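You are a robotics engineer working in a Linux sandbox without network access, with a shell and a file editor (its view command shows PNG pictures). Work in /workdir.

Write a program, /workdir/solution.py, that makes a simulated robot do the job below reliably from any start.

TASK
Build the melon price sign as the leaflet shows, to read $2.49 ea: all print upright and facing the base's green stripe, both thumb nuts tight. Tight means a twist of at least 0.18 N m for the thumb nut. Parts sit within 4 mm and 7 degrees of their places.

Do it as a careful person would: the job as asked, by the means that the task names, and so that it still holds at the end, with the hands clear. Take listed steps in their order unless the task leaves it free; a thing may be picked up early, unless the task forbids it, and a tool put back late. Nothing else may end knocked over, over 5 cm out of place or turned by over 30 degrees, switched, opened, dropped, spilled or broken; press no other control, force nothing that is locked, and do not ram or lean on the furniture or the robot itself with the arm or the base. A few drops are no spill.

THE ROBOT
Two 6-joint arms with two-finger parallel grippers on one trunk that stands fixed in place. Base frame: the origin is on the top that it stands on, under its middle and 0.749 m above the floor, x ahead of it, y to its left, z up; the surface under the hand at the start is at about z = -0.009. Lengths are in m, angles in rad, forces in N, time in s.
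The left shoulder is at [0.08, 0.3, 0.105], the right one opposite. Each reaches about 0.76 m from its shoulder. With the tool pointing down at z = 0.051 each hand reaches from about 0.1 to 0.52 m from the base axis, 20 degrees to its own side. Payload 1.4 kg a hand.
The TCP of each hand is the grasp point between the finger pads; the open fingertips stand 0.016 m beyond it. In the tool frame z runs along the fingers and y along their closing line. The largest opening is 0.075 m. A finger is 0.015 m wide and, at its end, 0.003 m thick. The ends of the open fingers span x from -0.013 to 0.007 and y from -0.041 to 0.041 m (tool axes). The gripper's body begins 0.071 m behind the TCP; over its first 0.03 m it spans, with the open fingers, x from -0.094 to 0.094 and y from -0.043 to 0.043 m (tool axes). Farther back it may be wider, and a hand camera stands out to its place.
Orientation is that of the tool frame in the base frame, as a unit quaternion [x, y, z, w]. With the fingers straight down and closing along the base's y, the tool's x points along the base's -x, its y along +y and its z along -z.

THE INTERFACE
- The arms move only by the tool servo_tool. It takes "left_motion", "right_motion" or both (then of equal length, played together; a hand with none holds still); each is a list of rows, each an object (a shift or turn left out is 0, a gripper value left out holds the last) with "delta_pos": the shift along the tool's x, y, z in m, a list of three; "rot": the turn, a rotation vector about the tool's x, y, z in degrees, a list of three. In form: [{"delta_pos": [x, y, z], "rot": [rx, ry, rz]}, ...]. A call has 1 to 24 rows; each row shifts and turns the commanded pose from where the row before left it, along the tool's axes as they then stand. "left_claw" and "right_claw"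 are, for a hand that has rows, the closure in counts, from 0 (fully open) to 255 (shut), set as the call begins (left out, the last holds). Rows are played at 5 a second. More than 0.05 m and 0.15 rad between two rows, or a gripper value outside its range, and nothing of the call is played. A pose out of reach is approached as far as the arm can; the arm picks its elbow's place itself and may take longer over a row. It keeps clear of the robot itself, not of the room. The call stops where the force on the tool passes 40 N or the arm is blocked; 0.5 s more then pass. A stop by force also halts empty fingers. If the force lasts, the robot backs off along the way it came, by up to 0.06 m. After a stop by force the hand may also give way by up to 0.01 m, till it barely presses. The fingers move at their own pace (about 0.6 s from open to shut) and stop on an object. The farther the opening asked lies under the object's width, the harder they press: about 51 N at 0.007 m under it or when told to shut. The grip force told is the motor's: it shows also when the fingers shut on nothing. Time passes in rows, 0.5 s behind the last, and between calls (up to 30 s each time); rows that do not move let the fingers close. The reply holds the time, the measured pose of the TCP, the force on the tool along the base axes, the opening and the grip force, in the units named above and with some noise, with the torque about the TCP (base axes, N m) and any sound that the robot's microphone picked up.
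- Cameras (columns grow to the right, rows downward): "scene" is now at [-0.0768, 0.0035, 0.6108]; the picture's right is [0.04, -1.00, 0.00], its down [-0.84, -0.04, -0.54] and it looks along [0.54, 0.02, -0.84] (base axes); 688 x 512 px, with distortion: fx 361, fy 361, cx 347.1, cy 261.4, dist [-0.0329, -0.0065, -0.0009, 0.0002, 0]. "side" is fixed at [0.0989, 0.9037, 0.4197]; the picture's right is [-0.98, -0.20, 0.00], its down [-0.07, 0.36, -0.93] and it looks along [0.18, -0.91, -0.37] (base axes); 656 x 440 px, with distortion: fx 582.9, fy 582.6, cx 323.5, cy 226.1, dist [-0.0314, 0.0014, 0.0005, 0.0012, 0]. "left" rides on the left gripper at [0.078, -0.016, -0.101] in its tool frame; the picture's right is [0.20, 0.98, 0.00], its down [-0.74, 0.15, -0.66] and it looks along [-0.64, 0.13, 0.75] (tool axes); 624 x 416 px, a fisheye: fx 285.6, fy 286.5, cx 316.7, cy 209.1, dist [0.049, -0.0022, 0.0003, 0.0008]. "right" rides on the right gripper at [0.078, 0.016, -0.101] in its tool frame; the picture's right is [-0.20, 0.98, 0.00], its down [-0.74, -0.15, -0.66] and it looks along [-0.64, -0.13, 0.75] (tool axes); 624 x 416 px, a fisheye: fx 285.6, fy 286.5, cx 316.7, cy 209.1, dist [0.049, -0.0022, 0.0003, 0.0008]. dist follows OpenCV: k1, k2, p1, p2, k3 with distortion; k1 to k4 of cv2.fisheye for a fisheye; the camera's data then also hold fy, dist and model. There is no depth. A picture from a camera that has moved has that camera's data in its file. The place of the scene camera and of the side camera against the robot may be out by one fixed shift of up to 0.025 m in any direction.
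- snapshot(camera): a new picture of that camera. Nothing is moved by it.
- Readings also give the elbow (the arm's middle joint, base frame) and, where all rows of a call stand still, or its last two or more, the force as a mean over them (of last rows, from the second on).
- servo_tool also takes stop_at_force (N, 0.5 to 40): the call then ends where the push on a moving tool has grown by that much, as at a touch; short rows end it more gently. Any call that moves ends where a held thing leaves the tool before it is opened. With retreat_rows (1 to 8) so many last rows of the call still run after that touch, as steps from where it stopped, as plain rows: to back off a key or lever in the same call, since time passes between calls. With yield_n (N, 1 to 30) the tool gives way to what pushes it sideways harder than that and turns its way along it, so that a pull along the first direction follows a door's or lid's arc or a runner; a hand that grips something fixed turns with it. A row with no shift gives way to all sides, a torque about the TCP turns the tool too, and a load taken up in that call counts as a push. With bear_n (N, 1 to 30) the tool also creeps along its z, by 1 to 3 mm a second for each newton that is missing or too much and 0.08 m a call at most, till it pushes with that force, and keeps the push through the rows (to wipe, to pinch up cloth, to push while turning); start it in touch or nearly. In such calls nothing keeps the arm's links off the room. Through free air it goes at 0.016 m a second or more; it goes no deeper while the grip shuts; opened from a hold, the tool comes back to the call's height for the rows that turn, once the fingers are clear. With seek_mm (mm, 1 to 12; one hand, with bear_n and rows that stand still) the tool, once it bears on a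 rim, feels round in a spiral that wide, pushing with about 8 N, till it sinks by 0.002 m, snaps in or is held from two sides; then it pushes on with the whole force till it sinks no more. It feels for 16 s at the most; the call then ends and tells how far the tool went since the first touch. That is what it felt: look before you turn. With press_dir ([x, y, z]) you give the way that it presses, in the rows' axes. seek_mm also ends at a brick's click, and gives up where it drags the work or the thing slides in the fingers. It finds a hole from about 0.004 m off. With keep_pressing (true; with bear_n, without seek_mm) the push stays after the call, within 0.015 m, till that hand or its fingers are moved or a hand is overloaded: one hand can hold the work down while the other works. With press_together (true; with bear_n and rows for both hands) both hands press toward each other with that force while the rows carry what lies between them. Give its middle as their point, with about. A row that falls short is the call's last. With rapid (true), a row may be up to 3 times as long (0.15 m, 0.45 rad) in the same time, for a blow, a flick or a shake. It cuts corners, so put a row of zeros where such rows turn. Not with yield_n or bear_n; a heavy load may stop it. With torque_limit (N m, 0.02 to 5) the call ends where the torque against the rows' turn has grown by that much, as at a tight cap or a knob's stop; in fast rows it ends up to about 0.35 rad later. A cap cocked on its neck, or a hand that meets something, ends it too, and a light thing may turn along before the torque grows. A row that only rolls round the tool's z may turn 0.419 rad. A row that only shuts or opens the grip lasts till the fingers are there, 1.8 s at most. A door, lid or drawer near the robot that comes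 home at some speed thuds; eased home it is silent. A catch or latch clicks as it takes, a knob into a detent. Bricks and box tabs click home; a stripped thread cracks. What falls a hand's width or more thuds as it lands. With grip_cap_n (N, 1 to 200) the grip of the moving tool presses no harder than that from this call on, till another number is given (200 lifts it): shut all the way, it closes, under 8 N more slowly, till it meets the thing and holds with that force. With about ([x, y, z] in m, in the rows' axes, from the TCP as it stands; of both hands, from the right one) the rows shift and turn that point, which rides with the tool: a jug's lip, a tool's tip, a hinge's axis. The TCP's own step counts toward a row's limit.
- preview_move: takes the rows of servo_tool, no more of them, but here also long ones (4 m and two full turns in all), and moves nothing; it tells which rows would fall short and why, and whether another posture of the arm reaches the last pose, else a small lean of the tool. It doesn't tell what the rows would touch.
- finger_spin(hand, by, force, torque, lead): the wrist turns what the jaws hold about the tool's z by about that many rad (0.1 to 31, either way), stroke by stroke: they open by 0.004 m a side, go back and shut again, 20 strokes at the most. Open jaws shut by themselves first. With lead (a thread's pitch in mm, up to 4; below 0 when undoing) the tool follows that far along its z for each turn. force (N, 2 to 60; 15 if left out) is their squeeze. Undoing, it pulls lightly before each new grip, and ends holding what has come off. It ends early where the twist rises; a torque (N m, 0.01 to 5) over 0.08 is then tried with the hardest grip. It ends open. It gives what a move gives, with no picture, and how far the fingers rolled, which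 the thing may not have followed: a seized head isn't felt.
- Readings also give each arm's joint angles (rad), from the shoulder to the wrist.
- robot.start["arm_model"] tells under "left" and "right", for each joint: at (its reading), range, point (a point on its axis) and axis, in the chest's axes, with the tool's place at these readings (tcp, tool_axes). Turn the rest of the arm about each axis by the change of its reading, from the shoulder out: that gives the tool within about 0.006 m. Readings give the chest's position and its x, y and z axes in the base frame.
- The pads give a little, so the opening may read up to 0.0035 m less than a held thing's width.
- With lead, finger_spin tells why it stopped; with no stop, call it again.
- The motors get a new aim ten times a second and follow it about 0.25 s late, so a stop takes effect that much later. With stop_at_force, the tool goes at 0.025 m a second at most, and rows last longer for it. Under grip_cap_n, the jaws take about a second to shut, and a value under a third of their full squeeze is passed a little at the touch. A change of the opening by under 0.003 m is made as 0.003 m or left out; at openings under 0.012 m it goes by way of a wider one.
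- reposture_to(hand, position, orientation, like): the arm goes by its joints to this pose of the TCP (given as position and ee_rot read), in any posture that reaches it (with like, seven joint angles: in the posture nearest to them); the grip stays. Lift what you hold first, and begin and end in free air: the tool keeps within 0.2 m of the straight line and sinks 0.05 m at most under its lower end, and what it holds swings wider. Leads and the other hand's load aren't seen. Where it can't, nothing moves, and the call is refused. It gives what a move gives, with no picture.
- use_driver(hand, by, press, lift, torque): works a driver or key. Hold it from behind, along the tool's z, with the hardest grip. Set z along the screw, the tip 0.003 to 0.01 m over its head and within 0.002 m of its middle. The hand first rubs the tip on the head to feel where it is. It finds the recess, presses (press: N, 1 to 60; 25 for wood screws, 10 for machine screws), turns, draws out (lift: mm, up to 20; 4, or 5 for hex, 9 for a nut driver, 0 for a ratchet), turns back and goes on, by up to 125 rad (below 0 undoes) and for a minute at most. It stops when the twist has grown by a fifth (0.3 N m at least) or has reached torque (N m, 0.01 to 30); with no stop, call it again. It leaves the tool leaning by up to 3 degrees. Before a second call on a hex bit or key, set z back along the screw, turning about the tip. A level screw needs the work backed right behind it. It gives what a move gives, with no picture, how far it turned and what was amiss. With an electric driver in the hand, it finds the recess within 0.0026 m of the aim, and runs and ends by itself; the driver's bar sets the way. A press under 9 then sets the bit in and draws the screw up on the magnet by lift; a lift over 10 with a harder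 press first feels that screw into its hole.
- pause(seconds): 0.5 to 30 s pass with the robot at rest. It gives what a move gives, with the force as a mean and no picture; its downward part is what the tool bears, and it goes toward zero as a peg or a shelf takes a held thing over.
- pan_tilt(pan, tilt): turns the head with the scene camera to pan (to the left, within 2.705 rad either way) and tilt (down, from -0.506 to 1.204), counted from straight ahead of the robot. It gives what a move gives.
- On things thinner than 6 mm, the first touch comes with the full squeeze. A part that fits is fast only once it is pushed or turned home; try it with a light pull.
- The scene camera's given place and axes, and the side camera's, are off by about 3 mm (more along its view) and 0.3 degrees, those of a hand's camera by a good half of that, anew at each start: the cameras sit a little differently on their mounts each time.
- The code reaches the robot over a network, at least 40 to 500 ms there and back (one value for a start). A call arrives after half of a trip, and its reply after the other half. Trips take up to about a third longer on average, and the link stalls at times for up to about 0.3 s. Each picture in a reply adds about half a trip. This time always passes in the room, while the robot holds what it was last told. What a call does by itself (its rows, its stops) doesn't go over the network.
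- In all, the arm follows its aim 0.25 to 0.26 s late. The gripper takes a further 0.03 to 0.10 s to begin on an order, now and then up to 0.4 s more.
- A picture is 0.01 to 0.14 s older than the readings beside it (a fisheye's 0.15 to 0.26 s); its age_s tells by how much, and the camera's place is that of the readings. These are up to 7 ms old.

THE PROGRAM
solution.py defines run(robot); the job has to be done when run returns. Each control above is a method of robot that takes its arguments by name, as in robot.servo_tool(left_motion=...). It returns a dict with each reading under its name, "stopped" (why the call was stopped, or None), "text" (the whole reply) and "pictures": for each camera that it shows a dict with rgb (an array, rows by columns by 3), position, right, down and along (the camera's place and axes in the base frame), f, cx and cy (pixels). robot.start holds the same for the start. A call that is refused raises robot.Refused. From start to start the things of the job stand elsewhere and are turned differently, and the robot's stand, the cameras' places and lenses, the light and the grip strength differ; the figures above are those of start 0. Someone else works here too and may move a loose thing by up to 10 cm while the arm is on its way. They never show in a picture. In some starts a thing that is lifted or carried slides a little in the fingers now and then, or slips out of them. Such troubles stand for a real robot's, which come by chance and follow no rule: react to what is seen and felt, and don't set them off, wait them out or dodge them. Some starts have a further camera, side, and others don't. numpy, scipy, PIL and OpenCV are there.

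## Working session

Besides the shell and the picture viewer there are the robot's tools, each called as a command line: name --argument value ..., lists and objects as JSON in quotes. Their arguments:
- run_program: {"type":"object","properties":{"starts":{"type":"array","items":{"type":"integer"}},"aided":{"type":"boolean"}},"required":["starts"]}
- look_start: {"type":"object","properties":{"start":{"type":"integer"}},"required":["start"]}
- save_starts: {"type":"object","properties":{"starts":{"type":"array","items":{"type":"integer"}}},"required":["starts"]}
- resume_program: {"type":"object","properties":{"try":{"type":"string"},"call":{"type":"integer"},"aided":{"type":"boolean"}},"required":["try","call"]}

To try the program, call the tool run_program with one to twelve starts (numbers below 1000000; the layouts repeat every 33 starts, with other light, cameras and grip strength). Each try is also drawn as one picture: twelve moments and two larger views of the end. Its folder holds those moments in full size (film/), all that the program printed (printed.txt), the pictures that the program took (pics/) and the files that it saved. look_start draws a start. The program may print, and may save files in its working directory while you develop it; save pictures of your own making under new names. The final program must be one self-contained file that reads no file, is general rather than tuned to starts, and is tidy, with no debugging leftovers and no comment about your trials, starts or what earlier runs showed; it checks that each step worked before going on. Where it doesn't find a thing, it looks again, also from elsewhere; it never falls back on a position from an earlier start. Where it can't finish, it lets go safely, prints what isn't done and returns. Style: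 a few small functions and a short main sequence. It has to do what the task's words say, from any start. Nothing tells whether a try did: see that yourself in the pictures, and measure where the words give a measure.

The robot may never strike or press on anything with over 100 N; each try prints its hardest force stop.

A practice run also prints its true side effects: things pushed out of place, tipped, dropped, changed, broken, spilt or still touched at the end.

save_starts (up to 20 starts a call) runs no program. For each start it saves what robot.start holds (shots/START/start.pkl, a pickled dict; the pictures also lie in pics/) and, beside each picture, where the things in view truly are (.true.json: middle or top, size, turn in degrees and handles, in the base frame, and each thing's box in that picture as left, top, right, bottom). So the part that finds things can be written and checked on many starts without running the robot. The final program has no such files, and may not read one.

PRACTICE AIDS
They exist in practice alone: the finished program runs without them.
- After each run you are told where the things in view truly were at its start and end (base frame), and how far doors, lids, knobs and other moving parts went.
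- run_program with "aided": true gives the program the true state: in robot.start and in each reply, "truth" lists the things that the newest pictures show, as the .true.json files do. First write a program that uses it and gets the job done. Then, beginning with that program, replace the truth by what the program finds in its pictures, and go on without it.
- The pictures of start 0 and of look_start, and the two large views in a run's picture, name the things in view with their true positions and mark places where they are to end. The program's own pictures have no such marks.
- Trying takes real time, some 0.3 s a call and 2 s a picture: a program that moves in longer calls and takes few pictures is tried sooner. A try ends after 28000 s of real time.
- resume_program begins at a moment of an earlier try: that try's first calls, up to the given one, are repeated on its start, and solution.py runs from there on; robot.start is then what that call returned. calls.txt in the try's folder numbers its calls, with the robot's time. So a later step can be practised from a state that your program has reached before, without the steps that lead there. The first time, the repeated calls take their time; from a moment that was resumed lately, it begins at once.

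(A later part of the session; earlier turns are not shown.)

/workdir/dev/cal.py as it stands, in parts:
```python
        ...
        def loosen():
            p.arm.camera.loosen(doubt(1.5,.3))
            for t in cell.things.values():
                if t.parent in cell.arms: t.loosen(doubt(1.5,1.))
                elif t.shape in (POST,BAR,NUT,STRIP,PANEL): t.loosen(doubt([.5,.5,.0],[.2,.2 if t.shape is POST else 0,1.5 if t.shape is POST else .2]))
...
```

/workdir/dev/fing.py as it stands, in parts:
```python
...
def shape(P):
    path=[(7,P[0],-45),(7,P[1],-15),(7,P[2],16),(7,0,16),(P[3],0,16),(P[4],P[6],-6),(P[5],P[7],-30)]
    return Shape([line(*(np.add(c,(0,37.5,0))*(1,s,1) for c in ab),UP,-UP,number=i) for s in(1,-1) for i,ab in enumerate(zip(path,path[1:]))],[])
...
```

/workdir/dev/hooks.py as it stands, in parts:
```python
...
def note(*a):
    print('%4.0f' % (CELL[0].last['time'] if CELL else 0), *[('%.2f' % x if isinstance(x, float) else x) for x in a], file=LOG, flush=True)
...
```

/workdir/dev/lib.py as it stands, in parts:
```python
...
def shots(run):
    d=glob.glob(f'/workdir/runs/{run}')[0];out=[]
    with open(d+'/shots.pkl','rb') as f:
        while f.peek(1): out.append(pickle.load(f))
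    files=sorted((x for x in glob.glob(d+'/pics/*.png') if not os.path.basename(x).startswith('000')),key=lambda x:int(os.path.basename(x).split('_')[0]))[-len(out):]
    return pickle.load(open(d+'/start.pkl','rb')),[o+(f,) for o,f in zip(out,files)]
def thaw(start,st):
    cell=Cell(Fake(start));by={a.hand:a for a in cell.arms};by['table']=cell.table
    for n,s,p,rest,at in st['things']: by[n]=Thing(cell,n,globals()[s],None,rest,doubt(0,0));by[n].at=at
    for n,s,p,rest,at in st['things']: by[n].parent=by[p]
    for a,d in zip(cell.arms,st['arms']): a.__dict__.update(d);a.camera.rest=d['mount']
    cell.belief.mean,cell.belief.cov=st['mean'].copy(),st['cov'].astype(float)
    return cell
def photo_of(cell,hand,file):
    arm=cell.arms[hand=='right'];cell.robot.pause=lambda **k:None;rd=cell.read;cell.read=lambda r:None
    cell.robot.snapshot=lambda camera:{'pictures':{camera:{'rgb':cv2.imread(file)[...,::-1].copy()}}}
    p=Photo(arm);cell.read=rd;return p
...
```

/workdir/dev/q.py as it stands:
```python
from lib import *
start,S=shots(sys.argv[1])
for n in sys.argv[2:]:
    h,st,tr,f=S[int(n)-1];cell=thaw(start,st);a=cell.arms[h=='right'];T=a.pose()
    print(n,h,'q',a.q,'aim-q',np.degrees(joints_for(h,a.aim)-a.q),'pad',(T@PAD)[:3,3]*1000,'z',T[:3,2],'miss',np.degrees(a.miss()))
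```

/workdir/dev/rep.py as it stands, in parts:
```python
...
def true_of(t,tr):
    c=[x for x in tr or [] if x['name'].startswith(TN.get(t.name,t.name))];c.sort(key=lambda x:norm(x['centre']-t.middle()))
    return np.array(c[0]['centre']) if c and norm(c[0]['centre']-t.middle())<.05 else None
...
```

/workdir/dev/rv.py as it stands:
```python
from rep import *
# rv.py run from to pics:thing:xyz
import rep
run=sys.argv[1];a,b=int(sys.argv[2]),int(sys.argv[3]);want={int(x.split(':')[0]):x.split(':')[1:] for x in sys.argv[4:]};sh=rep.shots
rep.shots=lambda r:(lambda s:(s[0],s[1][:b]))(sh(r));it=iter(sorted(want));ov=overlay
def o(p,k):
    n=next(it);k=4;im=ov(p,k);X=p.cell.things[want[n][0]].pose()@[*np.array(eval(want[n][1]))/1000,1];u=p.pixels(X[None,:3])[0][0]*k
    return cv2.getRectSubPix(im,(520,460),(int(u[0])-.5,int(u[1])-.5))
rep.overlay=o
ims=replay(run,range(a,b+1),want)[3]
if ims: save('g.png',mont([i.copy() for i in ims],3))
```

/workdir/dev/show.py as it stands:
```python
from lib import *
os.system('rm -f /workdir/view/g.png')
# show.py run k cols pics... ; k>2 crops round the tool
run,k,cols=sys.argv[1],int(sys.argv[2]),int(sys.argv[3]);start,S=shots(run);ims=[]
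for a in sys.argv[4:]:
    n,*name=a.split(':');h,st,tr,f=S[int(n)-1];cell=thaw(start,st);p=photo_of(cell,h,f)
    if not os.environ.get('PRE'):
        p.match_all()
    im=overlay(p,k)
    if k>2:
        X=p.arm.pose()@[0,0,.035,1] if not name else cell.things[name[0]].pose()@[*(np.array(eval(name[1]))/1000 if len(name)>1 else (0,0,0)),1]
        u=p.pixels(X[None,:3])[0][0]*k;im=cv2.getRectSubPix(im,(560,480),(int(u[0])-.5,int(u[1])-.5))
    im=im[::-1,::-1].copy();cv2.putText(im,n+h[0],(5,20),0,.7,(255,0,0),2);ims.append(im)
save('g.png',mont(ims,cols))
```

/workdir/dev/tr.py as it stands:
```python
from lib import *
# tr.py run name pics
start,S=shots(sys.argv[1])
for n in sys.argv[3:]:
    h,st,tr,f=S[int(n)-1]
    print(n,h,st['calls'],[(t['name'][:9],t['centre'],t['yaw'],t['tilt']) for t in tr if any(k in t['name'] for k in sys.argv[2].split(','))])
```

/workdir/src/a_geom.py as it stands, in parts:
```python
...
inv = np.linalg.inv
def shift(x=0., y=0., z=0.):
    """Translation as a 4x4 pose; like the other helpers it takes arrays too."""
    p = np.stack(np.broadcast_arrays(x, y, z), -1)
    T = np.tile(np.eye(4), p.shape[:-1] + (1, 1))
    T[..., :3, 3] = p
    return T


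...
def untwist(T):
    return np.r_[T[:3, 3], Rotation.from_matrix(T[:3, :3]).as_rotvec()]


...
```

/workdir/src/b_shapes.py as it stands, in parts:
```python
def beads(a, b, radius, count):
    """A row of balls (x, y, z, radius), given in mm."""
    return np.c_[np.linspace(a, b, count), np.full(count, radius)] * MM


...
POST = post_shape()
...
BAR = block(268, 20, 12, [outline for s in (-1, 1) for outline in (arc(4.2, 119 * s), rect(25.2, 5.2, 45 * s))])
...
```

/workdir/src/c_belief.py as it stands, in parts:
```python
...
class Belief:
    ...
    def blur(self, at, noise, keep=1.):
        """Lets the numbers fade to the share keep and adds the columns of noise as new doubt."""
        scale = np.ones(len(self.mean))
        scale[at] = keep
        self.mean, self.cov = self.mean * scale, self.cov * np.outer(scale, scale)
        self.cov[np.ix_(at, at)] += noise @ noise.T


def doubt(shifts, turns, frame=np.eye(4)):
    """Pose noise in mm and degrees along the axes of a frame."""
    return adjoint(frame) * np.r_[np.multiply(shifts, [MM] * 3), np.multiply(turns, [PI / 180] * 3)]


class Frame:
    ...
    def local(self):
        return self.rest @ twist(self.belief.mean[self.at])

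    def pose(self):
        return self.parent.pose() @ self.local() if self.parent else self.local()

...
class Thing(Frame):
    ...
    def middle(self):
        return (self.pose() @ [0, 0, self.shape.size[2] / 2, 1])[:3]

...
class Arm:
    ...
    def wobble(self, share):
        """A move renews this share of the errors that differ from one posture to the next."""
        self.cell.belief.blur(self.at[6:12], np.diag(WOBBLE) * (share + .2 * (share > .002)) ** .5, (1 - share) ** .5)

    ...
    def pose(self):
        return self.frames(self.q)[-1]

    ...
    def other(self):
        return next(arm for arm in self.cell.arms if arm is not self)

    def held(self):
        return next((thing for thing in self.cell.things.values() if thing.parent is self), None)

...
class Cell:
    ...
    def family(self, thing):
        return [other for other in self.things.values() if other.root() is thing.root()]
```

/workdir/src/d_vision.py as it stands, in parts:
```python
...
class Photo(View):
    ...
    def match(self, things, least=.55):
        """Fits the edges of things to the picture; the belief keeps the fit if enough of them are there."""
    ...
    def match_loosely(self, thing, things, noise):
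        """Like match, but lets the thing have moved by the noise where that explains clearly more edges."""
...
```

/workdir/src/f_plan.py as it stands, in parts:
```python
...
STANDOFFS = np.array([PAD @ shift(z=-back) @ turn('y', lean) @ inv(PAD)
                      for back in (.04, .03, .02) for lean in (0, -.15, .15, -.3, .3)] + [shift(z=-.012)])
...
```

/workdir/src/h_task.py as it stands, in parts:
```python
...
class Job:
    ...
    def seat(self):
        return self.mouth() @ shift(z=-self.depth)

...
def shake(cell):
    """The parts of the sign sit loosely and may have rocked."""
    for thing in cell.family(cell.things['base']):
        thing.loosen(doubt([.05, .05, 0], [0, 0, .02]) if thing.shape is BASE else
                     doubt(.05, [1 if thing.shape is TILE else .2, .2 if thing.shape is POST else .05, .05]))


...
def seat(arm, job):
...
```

View /workdir/view/g.png

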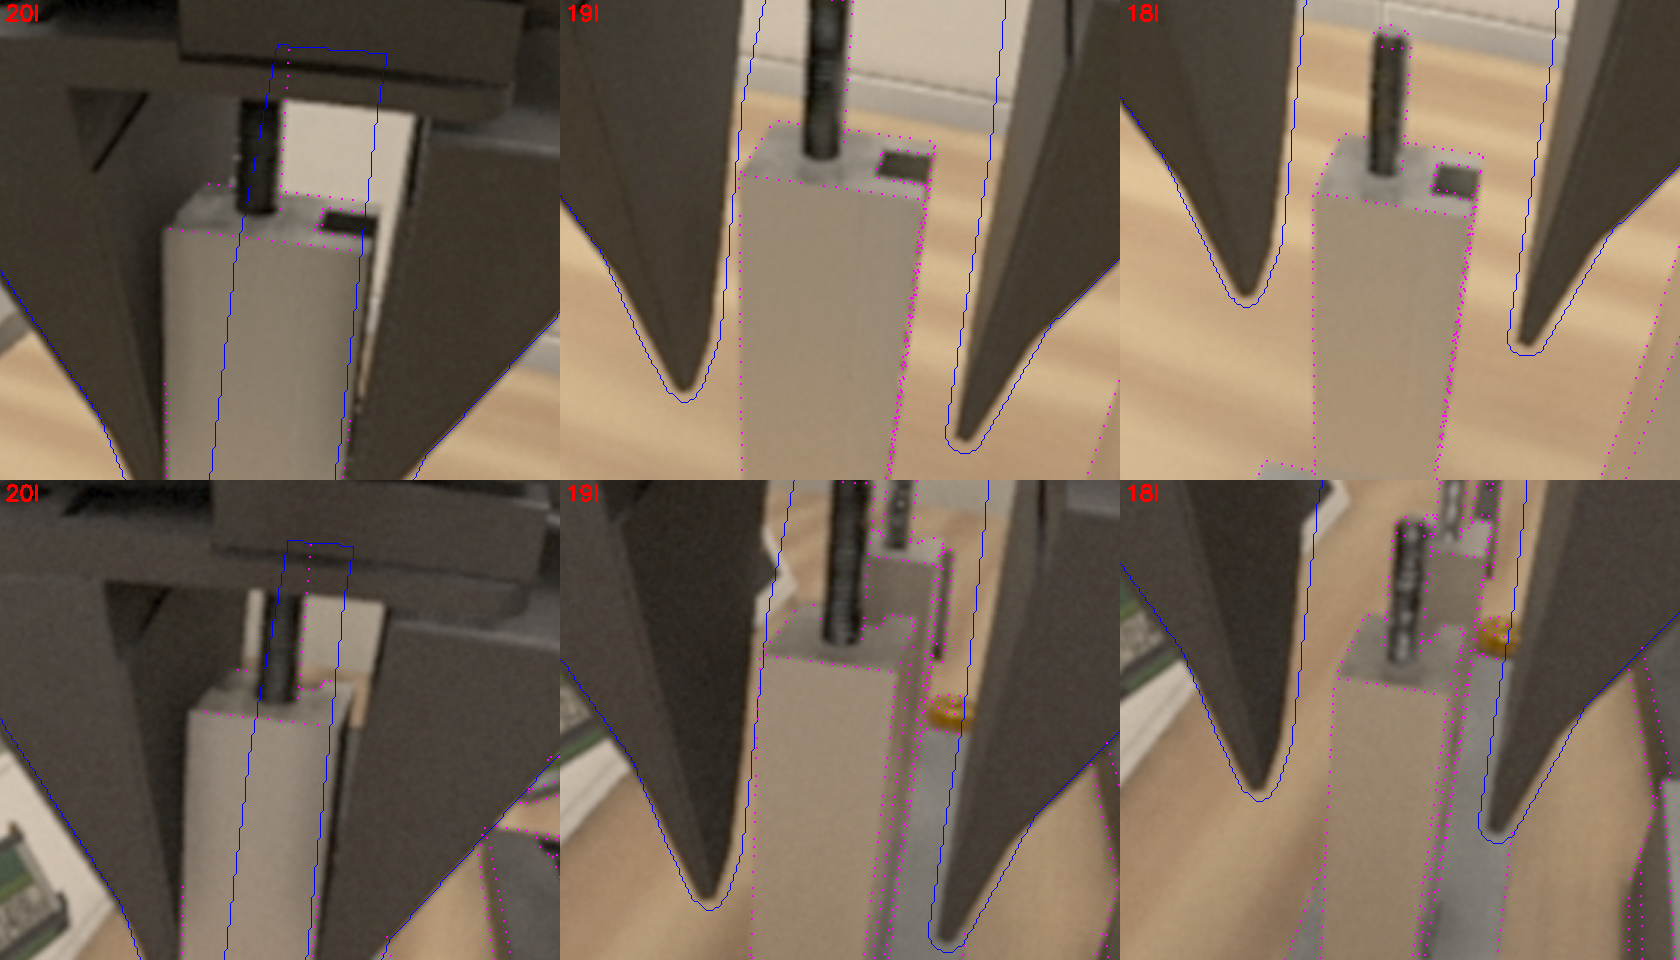

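```bash
cd /workdir/dev; cat > r3.py <<'E'
from rep import *
for run in ('016_start20','016_start8'):
  start,S=shots(run)
  for n in (19,20,21,22):
    h,st,tr,f=S[n-1];cell=thaw(start,st);t=cell.things['post 1'];b=cell.belief;p=photo_of(cell,h,f);a=p.arm
    e=lambda t:(t.middle()-true_of(t,tr))*1000 if true_of(t,tr) is not None else None
    host=cell.things['base' if n>20 else 'post 2'];print(run,n,e(t),e(host),a.q,a.lash,np.diag(a.bend[:,12:18]));T=a.camera.pose()
    a.camera.loosen(doubt(4,1));s=p.match(cell.family(host));d=untwist(inv(T)@a.camera.pose());print('    free camera',T[:3,:3]@d[:3]*1000,np.degrees(d[3:]),s,np.sqrt(np.diag(b.cov))[a.camera.at]*1000)
E
python r3.py
```

```text
016_start20 19 [-0.36 -1.9  -0.08] [-0.31 -1.87 -0.58] [ 0.03  0.32  1.48  1.06  0.03 -0.04] [-0.53 -1.    0.08 -0.09 -1.   -0.17] [-0.53  1.    1.    1.   -1.   -0.13]
    free camera [-0.39  0.33  0.03] [-0.1  -0.07  0.03] 0.9517923362175525 [0.55 0.37 0.45 2.38 2.81 2.73]
016_start20 20 [-0.85 -2.5  -0.13] [ 0.82 -1.94 -0.58] [ 0.03  0.37  1.25  1.26  0.04 -0.03] [-0.22 -1.    1.   -1.   -0.62 -0.82] [-0.22  1.    1.    1.   -1.   -0.78]
    free camera [-0.04  0.23 -0.37] [-0.19  0.12 -0.07] 0.931924882629108 [0.71 0.42 0.61 2.92 3.32 3.27]
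016_start20 21 [-1.98 -1.67  2.42] [ 0.05 -1.85 -1.02] [-0.75  0.27  1.25  1.38  0.15  0.44] [ 1.    1.   -1.   -0.85 -1.   -1.  ] [ 1.    1.    1.    1.   -1.   -0.97]
    free camera [ 0.02  0.35 -0.15] [-0.19 -0.02  0.02] 1.0 [1.26 1.74 1.4  7.57 4.69 4.17]
016_start20 22 [-2.01 -1.83  2.52] [-0.14 -1.72 -1.11] [-0.75  0.24  1.54  1.13  0.15  0.44] [ 1.  1. -1.  1. -1. -1.] [ 1.    1.    1.    1.   -1.   -0.96]
    free camera [-0.46 -0.39  0.23] [0.   0.24 0.17] 0.9601328903654485 [0.81 1.15 0.83 5.81 3.68 3.43]
016_start8 19 [-1.06  1.97  0.87] [-0.93  1.98  0.92] [-0.39  0.21  1.62  1.12 -0.33 -1.12] [ 1.   -0.75 -1.    1.    0.24 -1.  ] [ 1.    1.    1.    1.    1.   -0.97]
    free camera [-0.46 -0.05 -0.02] [-0.14  0.15  0.07] 0.8624454148471615 [0.54 0.47 0.55 2.51 2.89 3.02]
016_start8 20 [-1.94  2.24  1.21] [-0.92  1.86  0.78] [-0.39  0.24  1.4   1.32 -0.33 -1.12] [-0.91 -0.71  0.6  -0.53  0.95  0.79] [-0.91  1.    1.    1.    1.    0.81]
    free camera [ 1.53 -1.62  3.54] [ 0.71  0.03 -0.46] 0.9428571428571428 [1.07 1.68 0.92 5.27 4.75 4.56]
016_start8 21 [-1.04  2.18  3.31] [-0.8   1.14  0.28] [-1.04  0.3   1.21  1.27 -0.17 -0.42] [ 1.   -1.    1.    0.82 -1.   -1.  ] [ 1.    1.    1.    1.    0.93 -1.  ]
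    free camera [ 0.79 -1.17  0.63] [ 0.21 -0.04 -0.48] 0.9395604395604396 [2.27 1.47 0.91 5.24 5.92 8.34]
016_start8 22 [-1.94  2.38  3.7 ] [-0.69  1.37  0.36] [-1.05  0.27  1.49  1.03 -0.17 -0.43] [ 1.  1. -1.  1. -1. -1.] [ 1.    1.    1.    1.    0.93 -1.  ]
    free camera [ 0.31 -2.76  1.64] [0.99 0.05 0.19] 0.8620689655172413 [1.89 1.42 0.94 7.22 6.46 7.9 ]
```

```bash
cd /workdir/dev; python show.py 016_start20 4 3 "20:post 1:(0,0,140)" "21:post 1:(0,0,140)" "22:post 1:(0,0,140)"; python tr.py 016_start20 grooved,base 19 20 21 22 23 30 32 34
```

```text
19 left 61 [('sign base', [0.293, -0.047, 0.005], -104.0, 0), ('grooved p', [0.445, 0.318, 0.081], -88.0, 0), ('grooved p', [0.447, 0.258, 0.081], -88.0, 0)]
20 left 69 [('sign base', [0.293, -0.047, 0.005], -104.0, 0), ('grooved p', [0.444, 0.318, 0.138], -88.0, 1), ('grooved p', [0.446, 0.258, 0.081], -88.0, 0)]
21 left 72 [('sign base', [0.293, -0.047, 0.005], -104.0, 0), ('grooved p', [0.319, 0.067, 0.164], -105.0, 0), ('grooved p', [0.446, 0.258, 0.081], -88.0, 0)]
22 left 77 [('sign base', [0.293, -0.047, 0.005], -104.0, 0), ('grooved p', [0.321, 0.067, 0.102], -105.0, 1), ('grooved p', [0.446, 0.258, 0.081], -88.0, 0)]
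23 right 79 [('sign base', [0.293, -0.047, 0.005], -104.0, 0), ('grooved p', [0.321, 0.067, 0.102], -105.0, 1), ('grooved p', [0.446, 0.258, 0.081], -88.0, 0)]
30 left 104 [('sign base', [0.293, -0.047, 0.005], -104.0, 0), ('grooved p', [0.321, 0.066, 0.081], -104.0, 0), ('grooved p', [0.446, 0.258, 0.081], -88.0, 0)]
32 left 110 [('sign base', [0.293, -0.047, 0.005], -104.0, 0), ('grooved p', [0.321, 0.066, 0.081], -104.0, 0), ('grooved p', [0.446, 0.258, 0.081], -88.0, 0)]
34 left 116 [('sign base', [0.293, -0.047, 0.005], -104.0, 0), ('grooved p', [0.321, 0.066, 0.081], -104.0, 0), ('grooved p', [0.446, 0.258, 0.081], -88.0, 0)]
```

View /workdir/view/g.png

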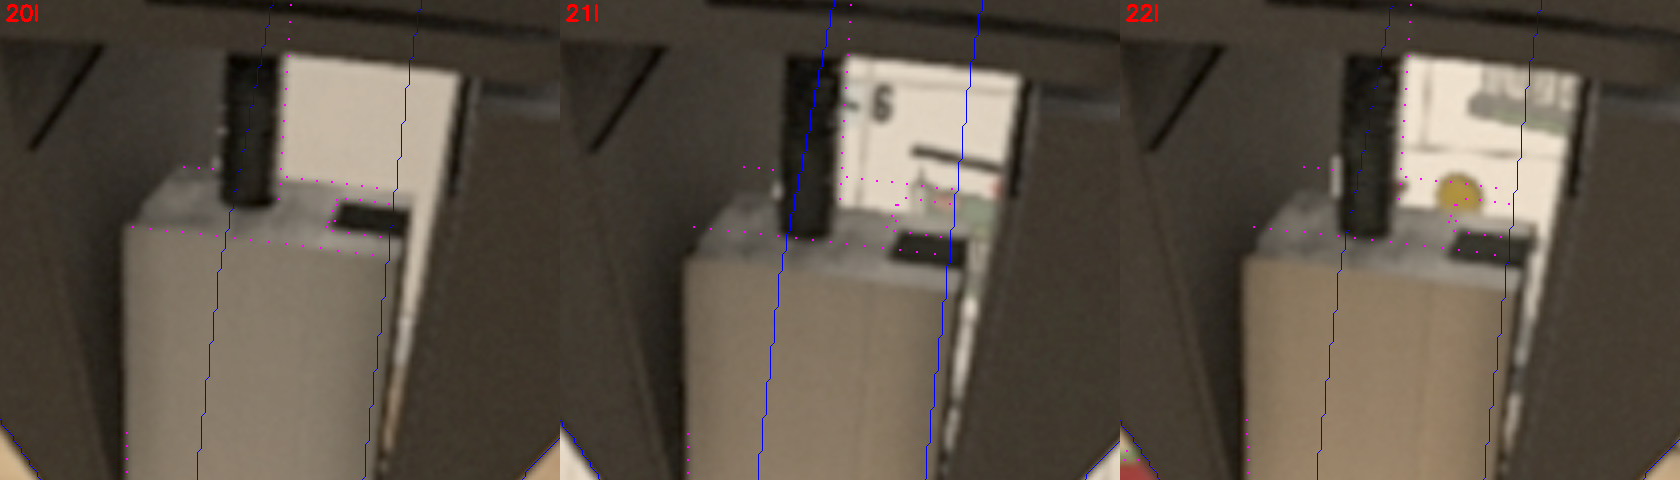

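```bash
cd /workdir; ./ed <<'E'
@@ b sub
beads((-12, y, -85), (-80, y, -88), 22, 3)
==
beads((-1, y, -85), (-80, y, -88), 22, 3)
@@ d span
        for owner, thing in enumerate(things):
            self.expected[thing]
==
            weight = trust
==
        worth = 1 / np.sqrt(3 + np.bincount(numbers)[numbers])
        for owner, thing in enumerate(things):
            self.expected[thing], self.found[thing] = worth @ (owners == owner), worth @ ((owners == owner) & (trust > .5))
        share = np.average(trust > .5, weights=worth)
        if share > least:
@@ d sub
max(self.expected[thing], 10)
==
max(self.expected[thing], 3)
@@ d span
        belief, outcomes = self.cell.belief, []
==
    def match_all(
==
        belief, outcomes = self.cell.belief, []
        prior = belief.mean, belief.cov
        for loose in (False, True):
            belief.mean, belief.cov = prior
            thing.loosen(noise * loose)
            share = self.match(things)
            count = sum(self.expected[t] for t in things)
            missing = (1 - share) * count + loose * (.07 * count + 1.5)
            if not loose or (share > .6 and count > .7 * outcomes[0][1]):
                outcomes.append((missing, count, belief.mean, belief.cov, self.expected.copy(), self.found.copy()))
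            if share > .88 or count < 8:
                break
        _, _, belief.mean, belief.cov, self.expected, self.found = min(outcomes, key=lambda outcome: outcome[0])
        if len(outcomes) > 1 and outcomes[1][0] < outcomes[0][0]:
            note('   moved', thing.name, np.array([o[:2] for o in outcomes]).ravel(), 1000 * (belief.mean - prior[0])[thing.at])

@@ d sub
doubt([3, .2, 3], [.7, 4, .7], inv(thing.local())))
==
thing.slide(3, 4))
@@ c sub
    def solids(self):
==
    def slide(self, mm, degrees):
        """Doubt about a held thing that may have slid and turned between the pads."""
        return doubt([mm, mm / 20, mm], [degrees / 10, degrees, degrees / 10], inv(self.local()) @ PAD)

    def solids(self):
@@ f sub
PAD = shift(z=.009)
STANDOFFS
==
STANDOFFS
@@ a sub
LOW = np
==
PAD = shift(z=.009)
LOW = np
@@ e sub
    arm.bias *= .3
==
    arm.bias *= .3
    for load in filter(None, [arm.held(), arm.other().held()]):
        load.loosen(load.slide(2, 1))
@@ h sub
    job.part.loosen(doubt([.1, 0, .1], [.05, .3 if job.long else .1, .05], inv(job.part.local())))
    shake(arm.cell)
==
    arm = job.cameras[0]
    if arm.held():
        job.part.loosen(job.part.slide(.2, .3))
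    shake(arm.cell)
@@ h sub
    arm = job.part.parent
    arm = job
==
    arm = job
@@ rep.py sub
part.loosen(doubt([.1,0,.1],[.05,.3 if job.long else .1,.05],inv(part.local())))
==
part.loosen(part.slide(.2,.3))
@@ rep.py sub
a.wobble(min(1,step/.5))
==
a.wobble(min(1,step/.5));[l.loosen(l.slide(2,1)) for l in (a.held(),a.other().held()) if l and step>.4]
@@ hooks.py sub
p.expected[x] > 9
==
p.expected[x] > 4
@@ cal.py sub
p.expected[t]>15
==
p.expected[t]>5
E
cd dev; time python rep.py "016_*";  python rv.py 016_start2 108 135 "117:name panel:(-110,0,0)" "118:name panel:(-110,0,0)" "126:name panel:(-110,0,0)" | cut -c1-140| head -14; ../lg 016_start2 "PLAN name" 12
```

```text
016_start1 post 1 0.4 0.8 0.7; post 2 0.3 0.6 0.8 [(41, 'older'), (54, 'nut 1'), (73, 'nut 1')]
016_start10 post 1 0.9 1.2 1.2; post 2 0.4 1.0 1.1;  strip 0.6 0.6 0.8;  panel 0.8 0.5 1.5 [(145, 'panel'), (149, 'panel'), (150, 'panel')]
016_start2 post 1 0.2 0.4 0.6; post 2 0.5 1.4 0.7;  strip 0.5 0.4 0.3;  panel 0.6 1.1 0.9 [(63, 'older')]
016_start20 post 1 0.2 0.7 0.7; post 2 1.4 0.7 0.5;  strip 0.8 0.7 0.9 [(23, 'nut 2')]
016_start8 post 1 0.4 1.1 0.6; post 2 0.8 0.5 0.6;  strip 0.4 0.5 0.6;  panel 0.7 0.4 0.4; ss bar 0.4 0.4 1.0; nut 1 0.8 0.8 0.5 [(192, 'nut 1'), (210, 'nut 1')]
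rms [0.64 0.73 0.82] p95 [1.29 1.41 1.4 ]
108 r [-0.1  -0.35 -0.41] hand [ 0.4  -0.43  0.48  2.98 11.63 -6.14] abs [-2.6  -0.63  1.7 ] 0.87 [ -1.14  -0.17 -66.93]
109 l [ 0.11 -0.45 -0.14] hand [ 0.42 -0.43  0.69  2.75  9.56 -6.08] abs [-2.58 -0.67  1.97] 0.87 [ -0.71  -0.26 -66.64]
110 r [ 0.13 -0.39 -0.13] hand [ 0.36 -0.42  0.65  2.61 11.2  -5.89] abs [-2.61 -0.64  1.99] 0.87 [ -0.66  -0.2  -66.64]
111 l [ 0.11 -0.46 -0.03] hand [ 0.36 -0.42  0.71  2.43 10.11 -5.83] abs [-2.6  -0.66  2.1 ] 0.91 [ -0.62  -0.27 -66.54]
118 r [ 0.35 -1.53 -0.81] hand [-0.54 -0.13 -0.5   7.52  3.98 -4.51] abs [-3.24 -0.01  0.89] 1.00 [ 5.35  0.88 15.25]
119 r [ 1.78 -0.62 -0.94] hand [-0.39 -0.16 -0.45  6.67  2.22 -4.33] abs [-2.25 -1.04  0.74] 1.00 [ 0.49  0.89 14.09]
120 l [ 1.06 -0.73  0.37] hand [-0.56 -0.29  0.69  4.13  5.93 -7.2 ] abs [-2.32 -0.78  2.04] 0.87 [-0.41  0.54 15.38]
121 r [ 1.04 -1.68  0.23] hand [-0.46 -0.26  0.73  3.44  6.54 -6.44] abs [-3.06 -0.77  1.92] 0.99 [ 1.08  1.42 10.28]
122 l [ 0.76 -1.77  0.42] hand [-0.44 -0.41  0.82  3.51  4.32 -8.15] abs [-3.28 -0.71  2.15] 0.88 [ 0.8   1.27 10.47]
123 r [ 0.74 -1.48  1.12] hand [-0.39 -0.38  0.83  3.07  4.22 -7.61] abs [-2.91 -0.56  2.83] 1.00 [1.72 0.51 7.15]
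124 l [ 0.48 -1.43  1.17] hand [-0.44 -0.41  0.84  3.07  2.36 -7.72] abs [-2.96 -0.39  2.89] 0.90 [1.51 0.59 7.2 ]
125 r [ 0.52 -1.18  0.77] hand [-0.38 -0.4   0.81  2.58  3.39 -7.36] abs [-2.62 -0.17  2.49] 1.00 [1.53 0.8  5.8 ]
126 l [ 0.29 -1.19  0.82] hand [-0.33 -0.44  0.83  2.75  0.56 -7.68] abs [-2.7  -0.14  2.58] 0.90 [1.38 0.79 5.85]
127 r [ 0.88 -1.09  0.44] hand [-0.29 -0.44  0.78  2.27  1.65 -7.3 ] abs [-2.5  -0.7   2.18] 1.00 [1.84 1.01 5.47]
 426 PLAN name panel call 365 [('right', [-0.045, 0.026], 10)] 0.07
 436 pic 114 r [-0.3 0.2 -0.1] 
 439 pic 115 r [ 0.2 -0.3 0.2] 
 441 pic 116 r [ 1.1 -0.1 0.3] 
 447 GRIP 3.70
 452 pic 117 r [0.1 0.6 0.6] mepanel:137/139
 452 PLAN name panel call 384 [('right', [-0.045, 0.024], 10)] 0.04
 458 pic 118 r [-0.5 0.1 0.2] base:148/212 post1:16/50 mepanel:137/139
 458 .. [ 6.3 0.6 14.7] [ 4.8 -0.2 17.4] [3.0, -0.1, 1.4]
 473 pic 119 r [ 0.2 0.2 -0.1] base:140/210 post1:18/56 mepanel:139/139
 475 pic 120 l [-1.5 -0.2 -0.1] base:227/261 post1:39/82 mepanel:217/236
 475 .. [-0.8 0.3 10.7] [-1.9 -1.2 18.2] [-3.5, -1.5, -2.3]
real	1m50.395s
user	2m47.113s
sys	0m0.600s
```

View /workdir/view/g.png

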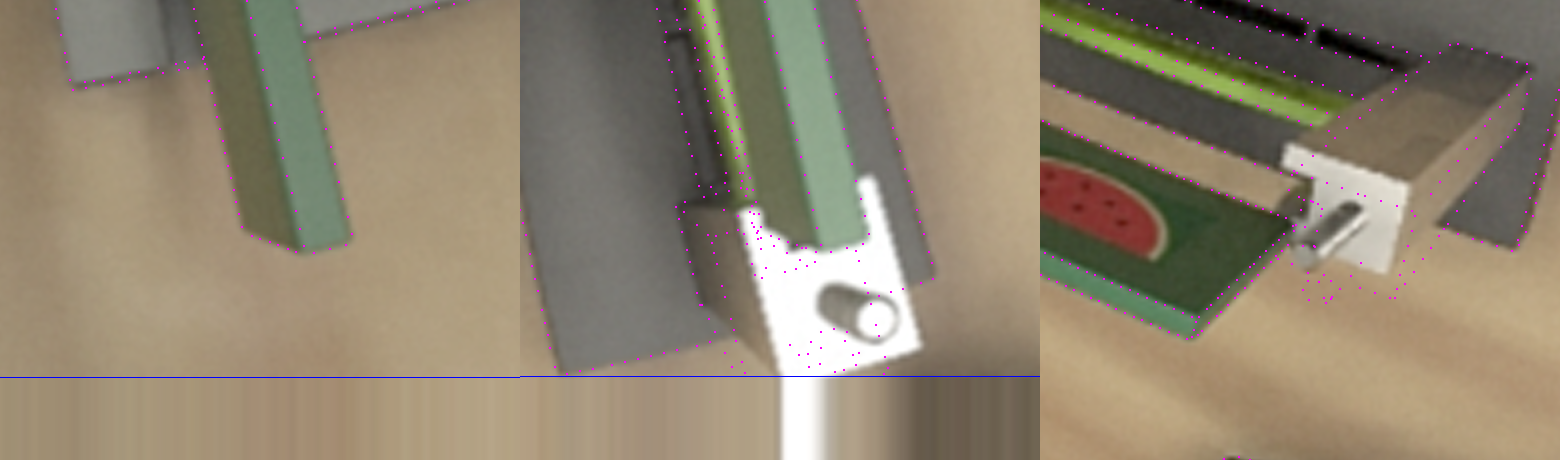

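```bash
cd /workdir; ./ed <<'E'
@@ c sub
    def solids(self):
==
    def play(self):
        """Doubt about a part that sits loosely in its seat."""
        if self.shape.size[0] > .1:
            return doubt([.7, .7, .2], [.5, .1, .2])
        return doubt([.4, .4, .1], [3 if self.shape.size[1] < .01 else .4, .4, 1.5])

    def solids(self):
@@ h span
def shake(
==
def wanted(
==
def shake(cell):
    """The parts of the sign may have rocked in their seats, or come back to rest."""
    base, *parts = cell.family(cell.things['base'])
    for part in parts:
        cell.belief.blur(part.at, .8 * part.play(), keep=.6)


@@ c sub
        return [other for other in self.things.values() if other.root() is thing.root()]
==
        """The thing's carrier, followed by all that it carries."""
        root = thing.root()
        return [root] + [other for other in self.things.values() if other is not root and other.root() is root]
@@ d sub
doubt([4, 4, 0], [0, 0, 2]))
==
doubt([4, 4, 0], [0, 0, 2]))
            for part in self.cell.family(thing)[1:]:
                if part.shape in (POST, BAR) and self.expected[part] > 8 and self.share(part) < .7:
                    self.match_loosely(part, [part], 5 * part.play())
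@@ h sub
    for _ in range(9):
        shake(arm.cell)
==
    shake(arm.cell)
@@ h sub
inv(host.pose()) @ job.seat(), doubt(1, 1))
==
inv(host.pose()) @ job.seat(), job.part.play())
@@ m1.py sub
        for _ in range(9): shake(cell)
==
E
cd dev; time python rep.py "016_*"; grep -A12 "pic 75" ../runs/016_start1/log.txt | head -3; python tr.py 016_start1 strip 73 74 75; python q.py 016_start1 74 75; sed -n 263,273p ../runs/016_start1/calls.txt | tr '\n' ' '
```

```text
016_start1 post 1 0.4 0.8 0.7; post 2 0.3 0.7 0.8 [(41, 'older'), (54, 'nut 1'), (73, 'nut 1')]
016_start10 post 1 0.9 1.2 1.2; post 2 0.4 1.0 1.1;  strip 0.5 0.6 0.8;  panel 1.5 0.6 1.4 [(145, 'panel'), (148, 'ost 2'), (149, 'panel'), (150, 'ost 2'), (150, 'panel')]
016_start2 post 1 0.2 0.4 0.6; post 2 0.4 1.4 0.8;  strip 0.5 0.4 0.4;  panel 0.4 0.4 0.8 []
016_start20 post 1 0.2 0.7 0.7; post 2 1.3 0.7 0.3;  strip 1.0 0.7 0.8 [(23, 'nut 2'), (49, 's bar'), (74, 'ost 2')]
016_start8 post 1 0.4 1.1 0.6; post 2 0.8 0.5 0.6;  strip 0.5 0.5 0.7;  panel 0.5 0.5 0.3; ss bar 0.4 0.4 0.5; nut 1 1.1 1.0 0.9 [(132, 'ost 2'), (192, 'nut 1'), (210, 'nut 1')]
rms [0.73 0.69 0.78] p95 [1.37 1.3  1.34]
 341   pic 75 r [ 0.8  0.3 -0. ] base:37/46
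 345 GRIP 3.60
 346 STOP stopped in row 5 (right hand): the held thing left the tool; the commanded pose is now the measured one
73 right 260 [('origin st', [0.427, -0.266, 0.008], -94.0, 0)]
74 right 264 [('origin st', [0.427, -0.266, 0.008], -94.0, 0)]
75 right 267 [('origin st', [0.427, -0.266, 0.008], -94.0, 0)]
74 right q [-0.19  0.4   1.61  1.19  0.47  1.66] aim-q [-0.19  0.88 -0.82  0.34 -0.02  0.37] pad [ 420.29 -331.94   50.21] z [ 0.03  0.42 -0.91] miss [ 0.31  0.81  0.11  0.31 -2.44  1.85]
75 right q [-0.17  0.42  1.68  1.08  0.48  1.63] aim-q [ 0.27  0.49  0.7  -0.63  0.28 -0.57] pad [ 423.21 -323.01   25.57] z [ 0.03  0.42 -0.91] miss [ 0.13  0.86  0.09  0.22 -2.47  1.87]
263 337.9 s pause 264 338.1 s snapshot 265 339.8 s servo_tool 266 341.0 s pause 267 341.2 s snapshot 268 342.6 s servo_tool 269 343.6 s servo_tool 270 345.3 s servo_tool 271 346.4 s servo_tool 272 348.7 s servo_tool 
real	1m50.200s
user	2m45.248s
sys	0m0.372s
```

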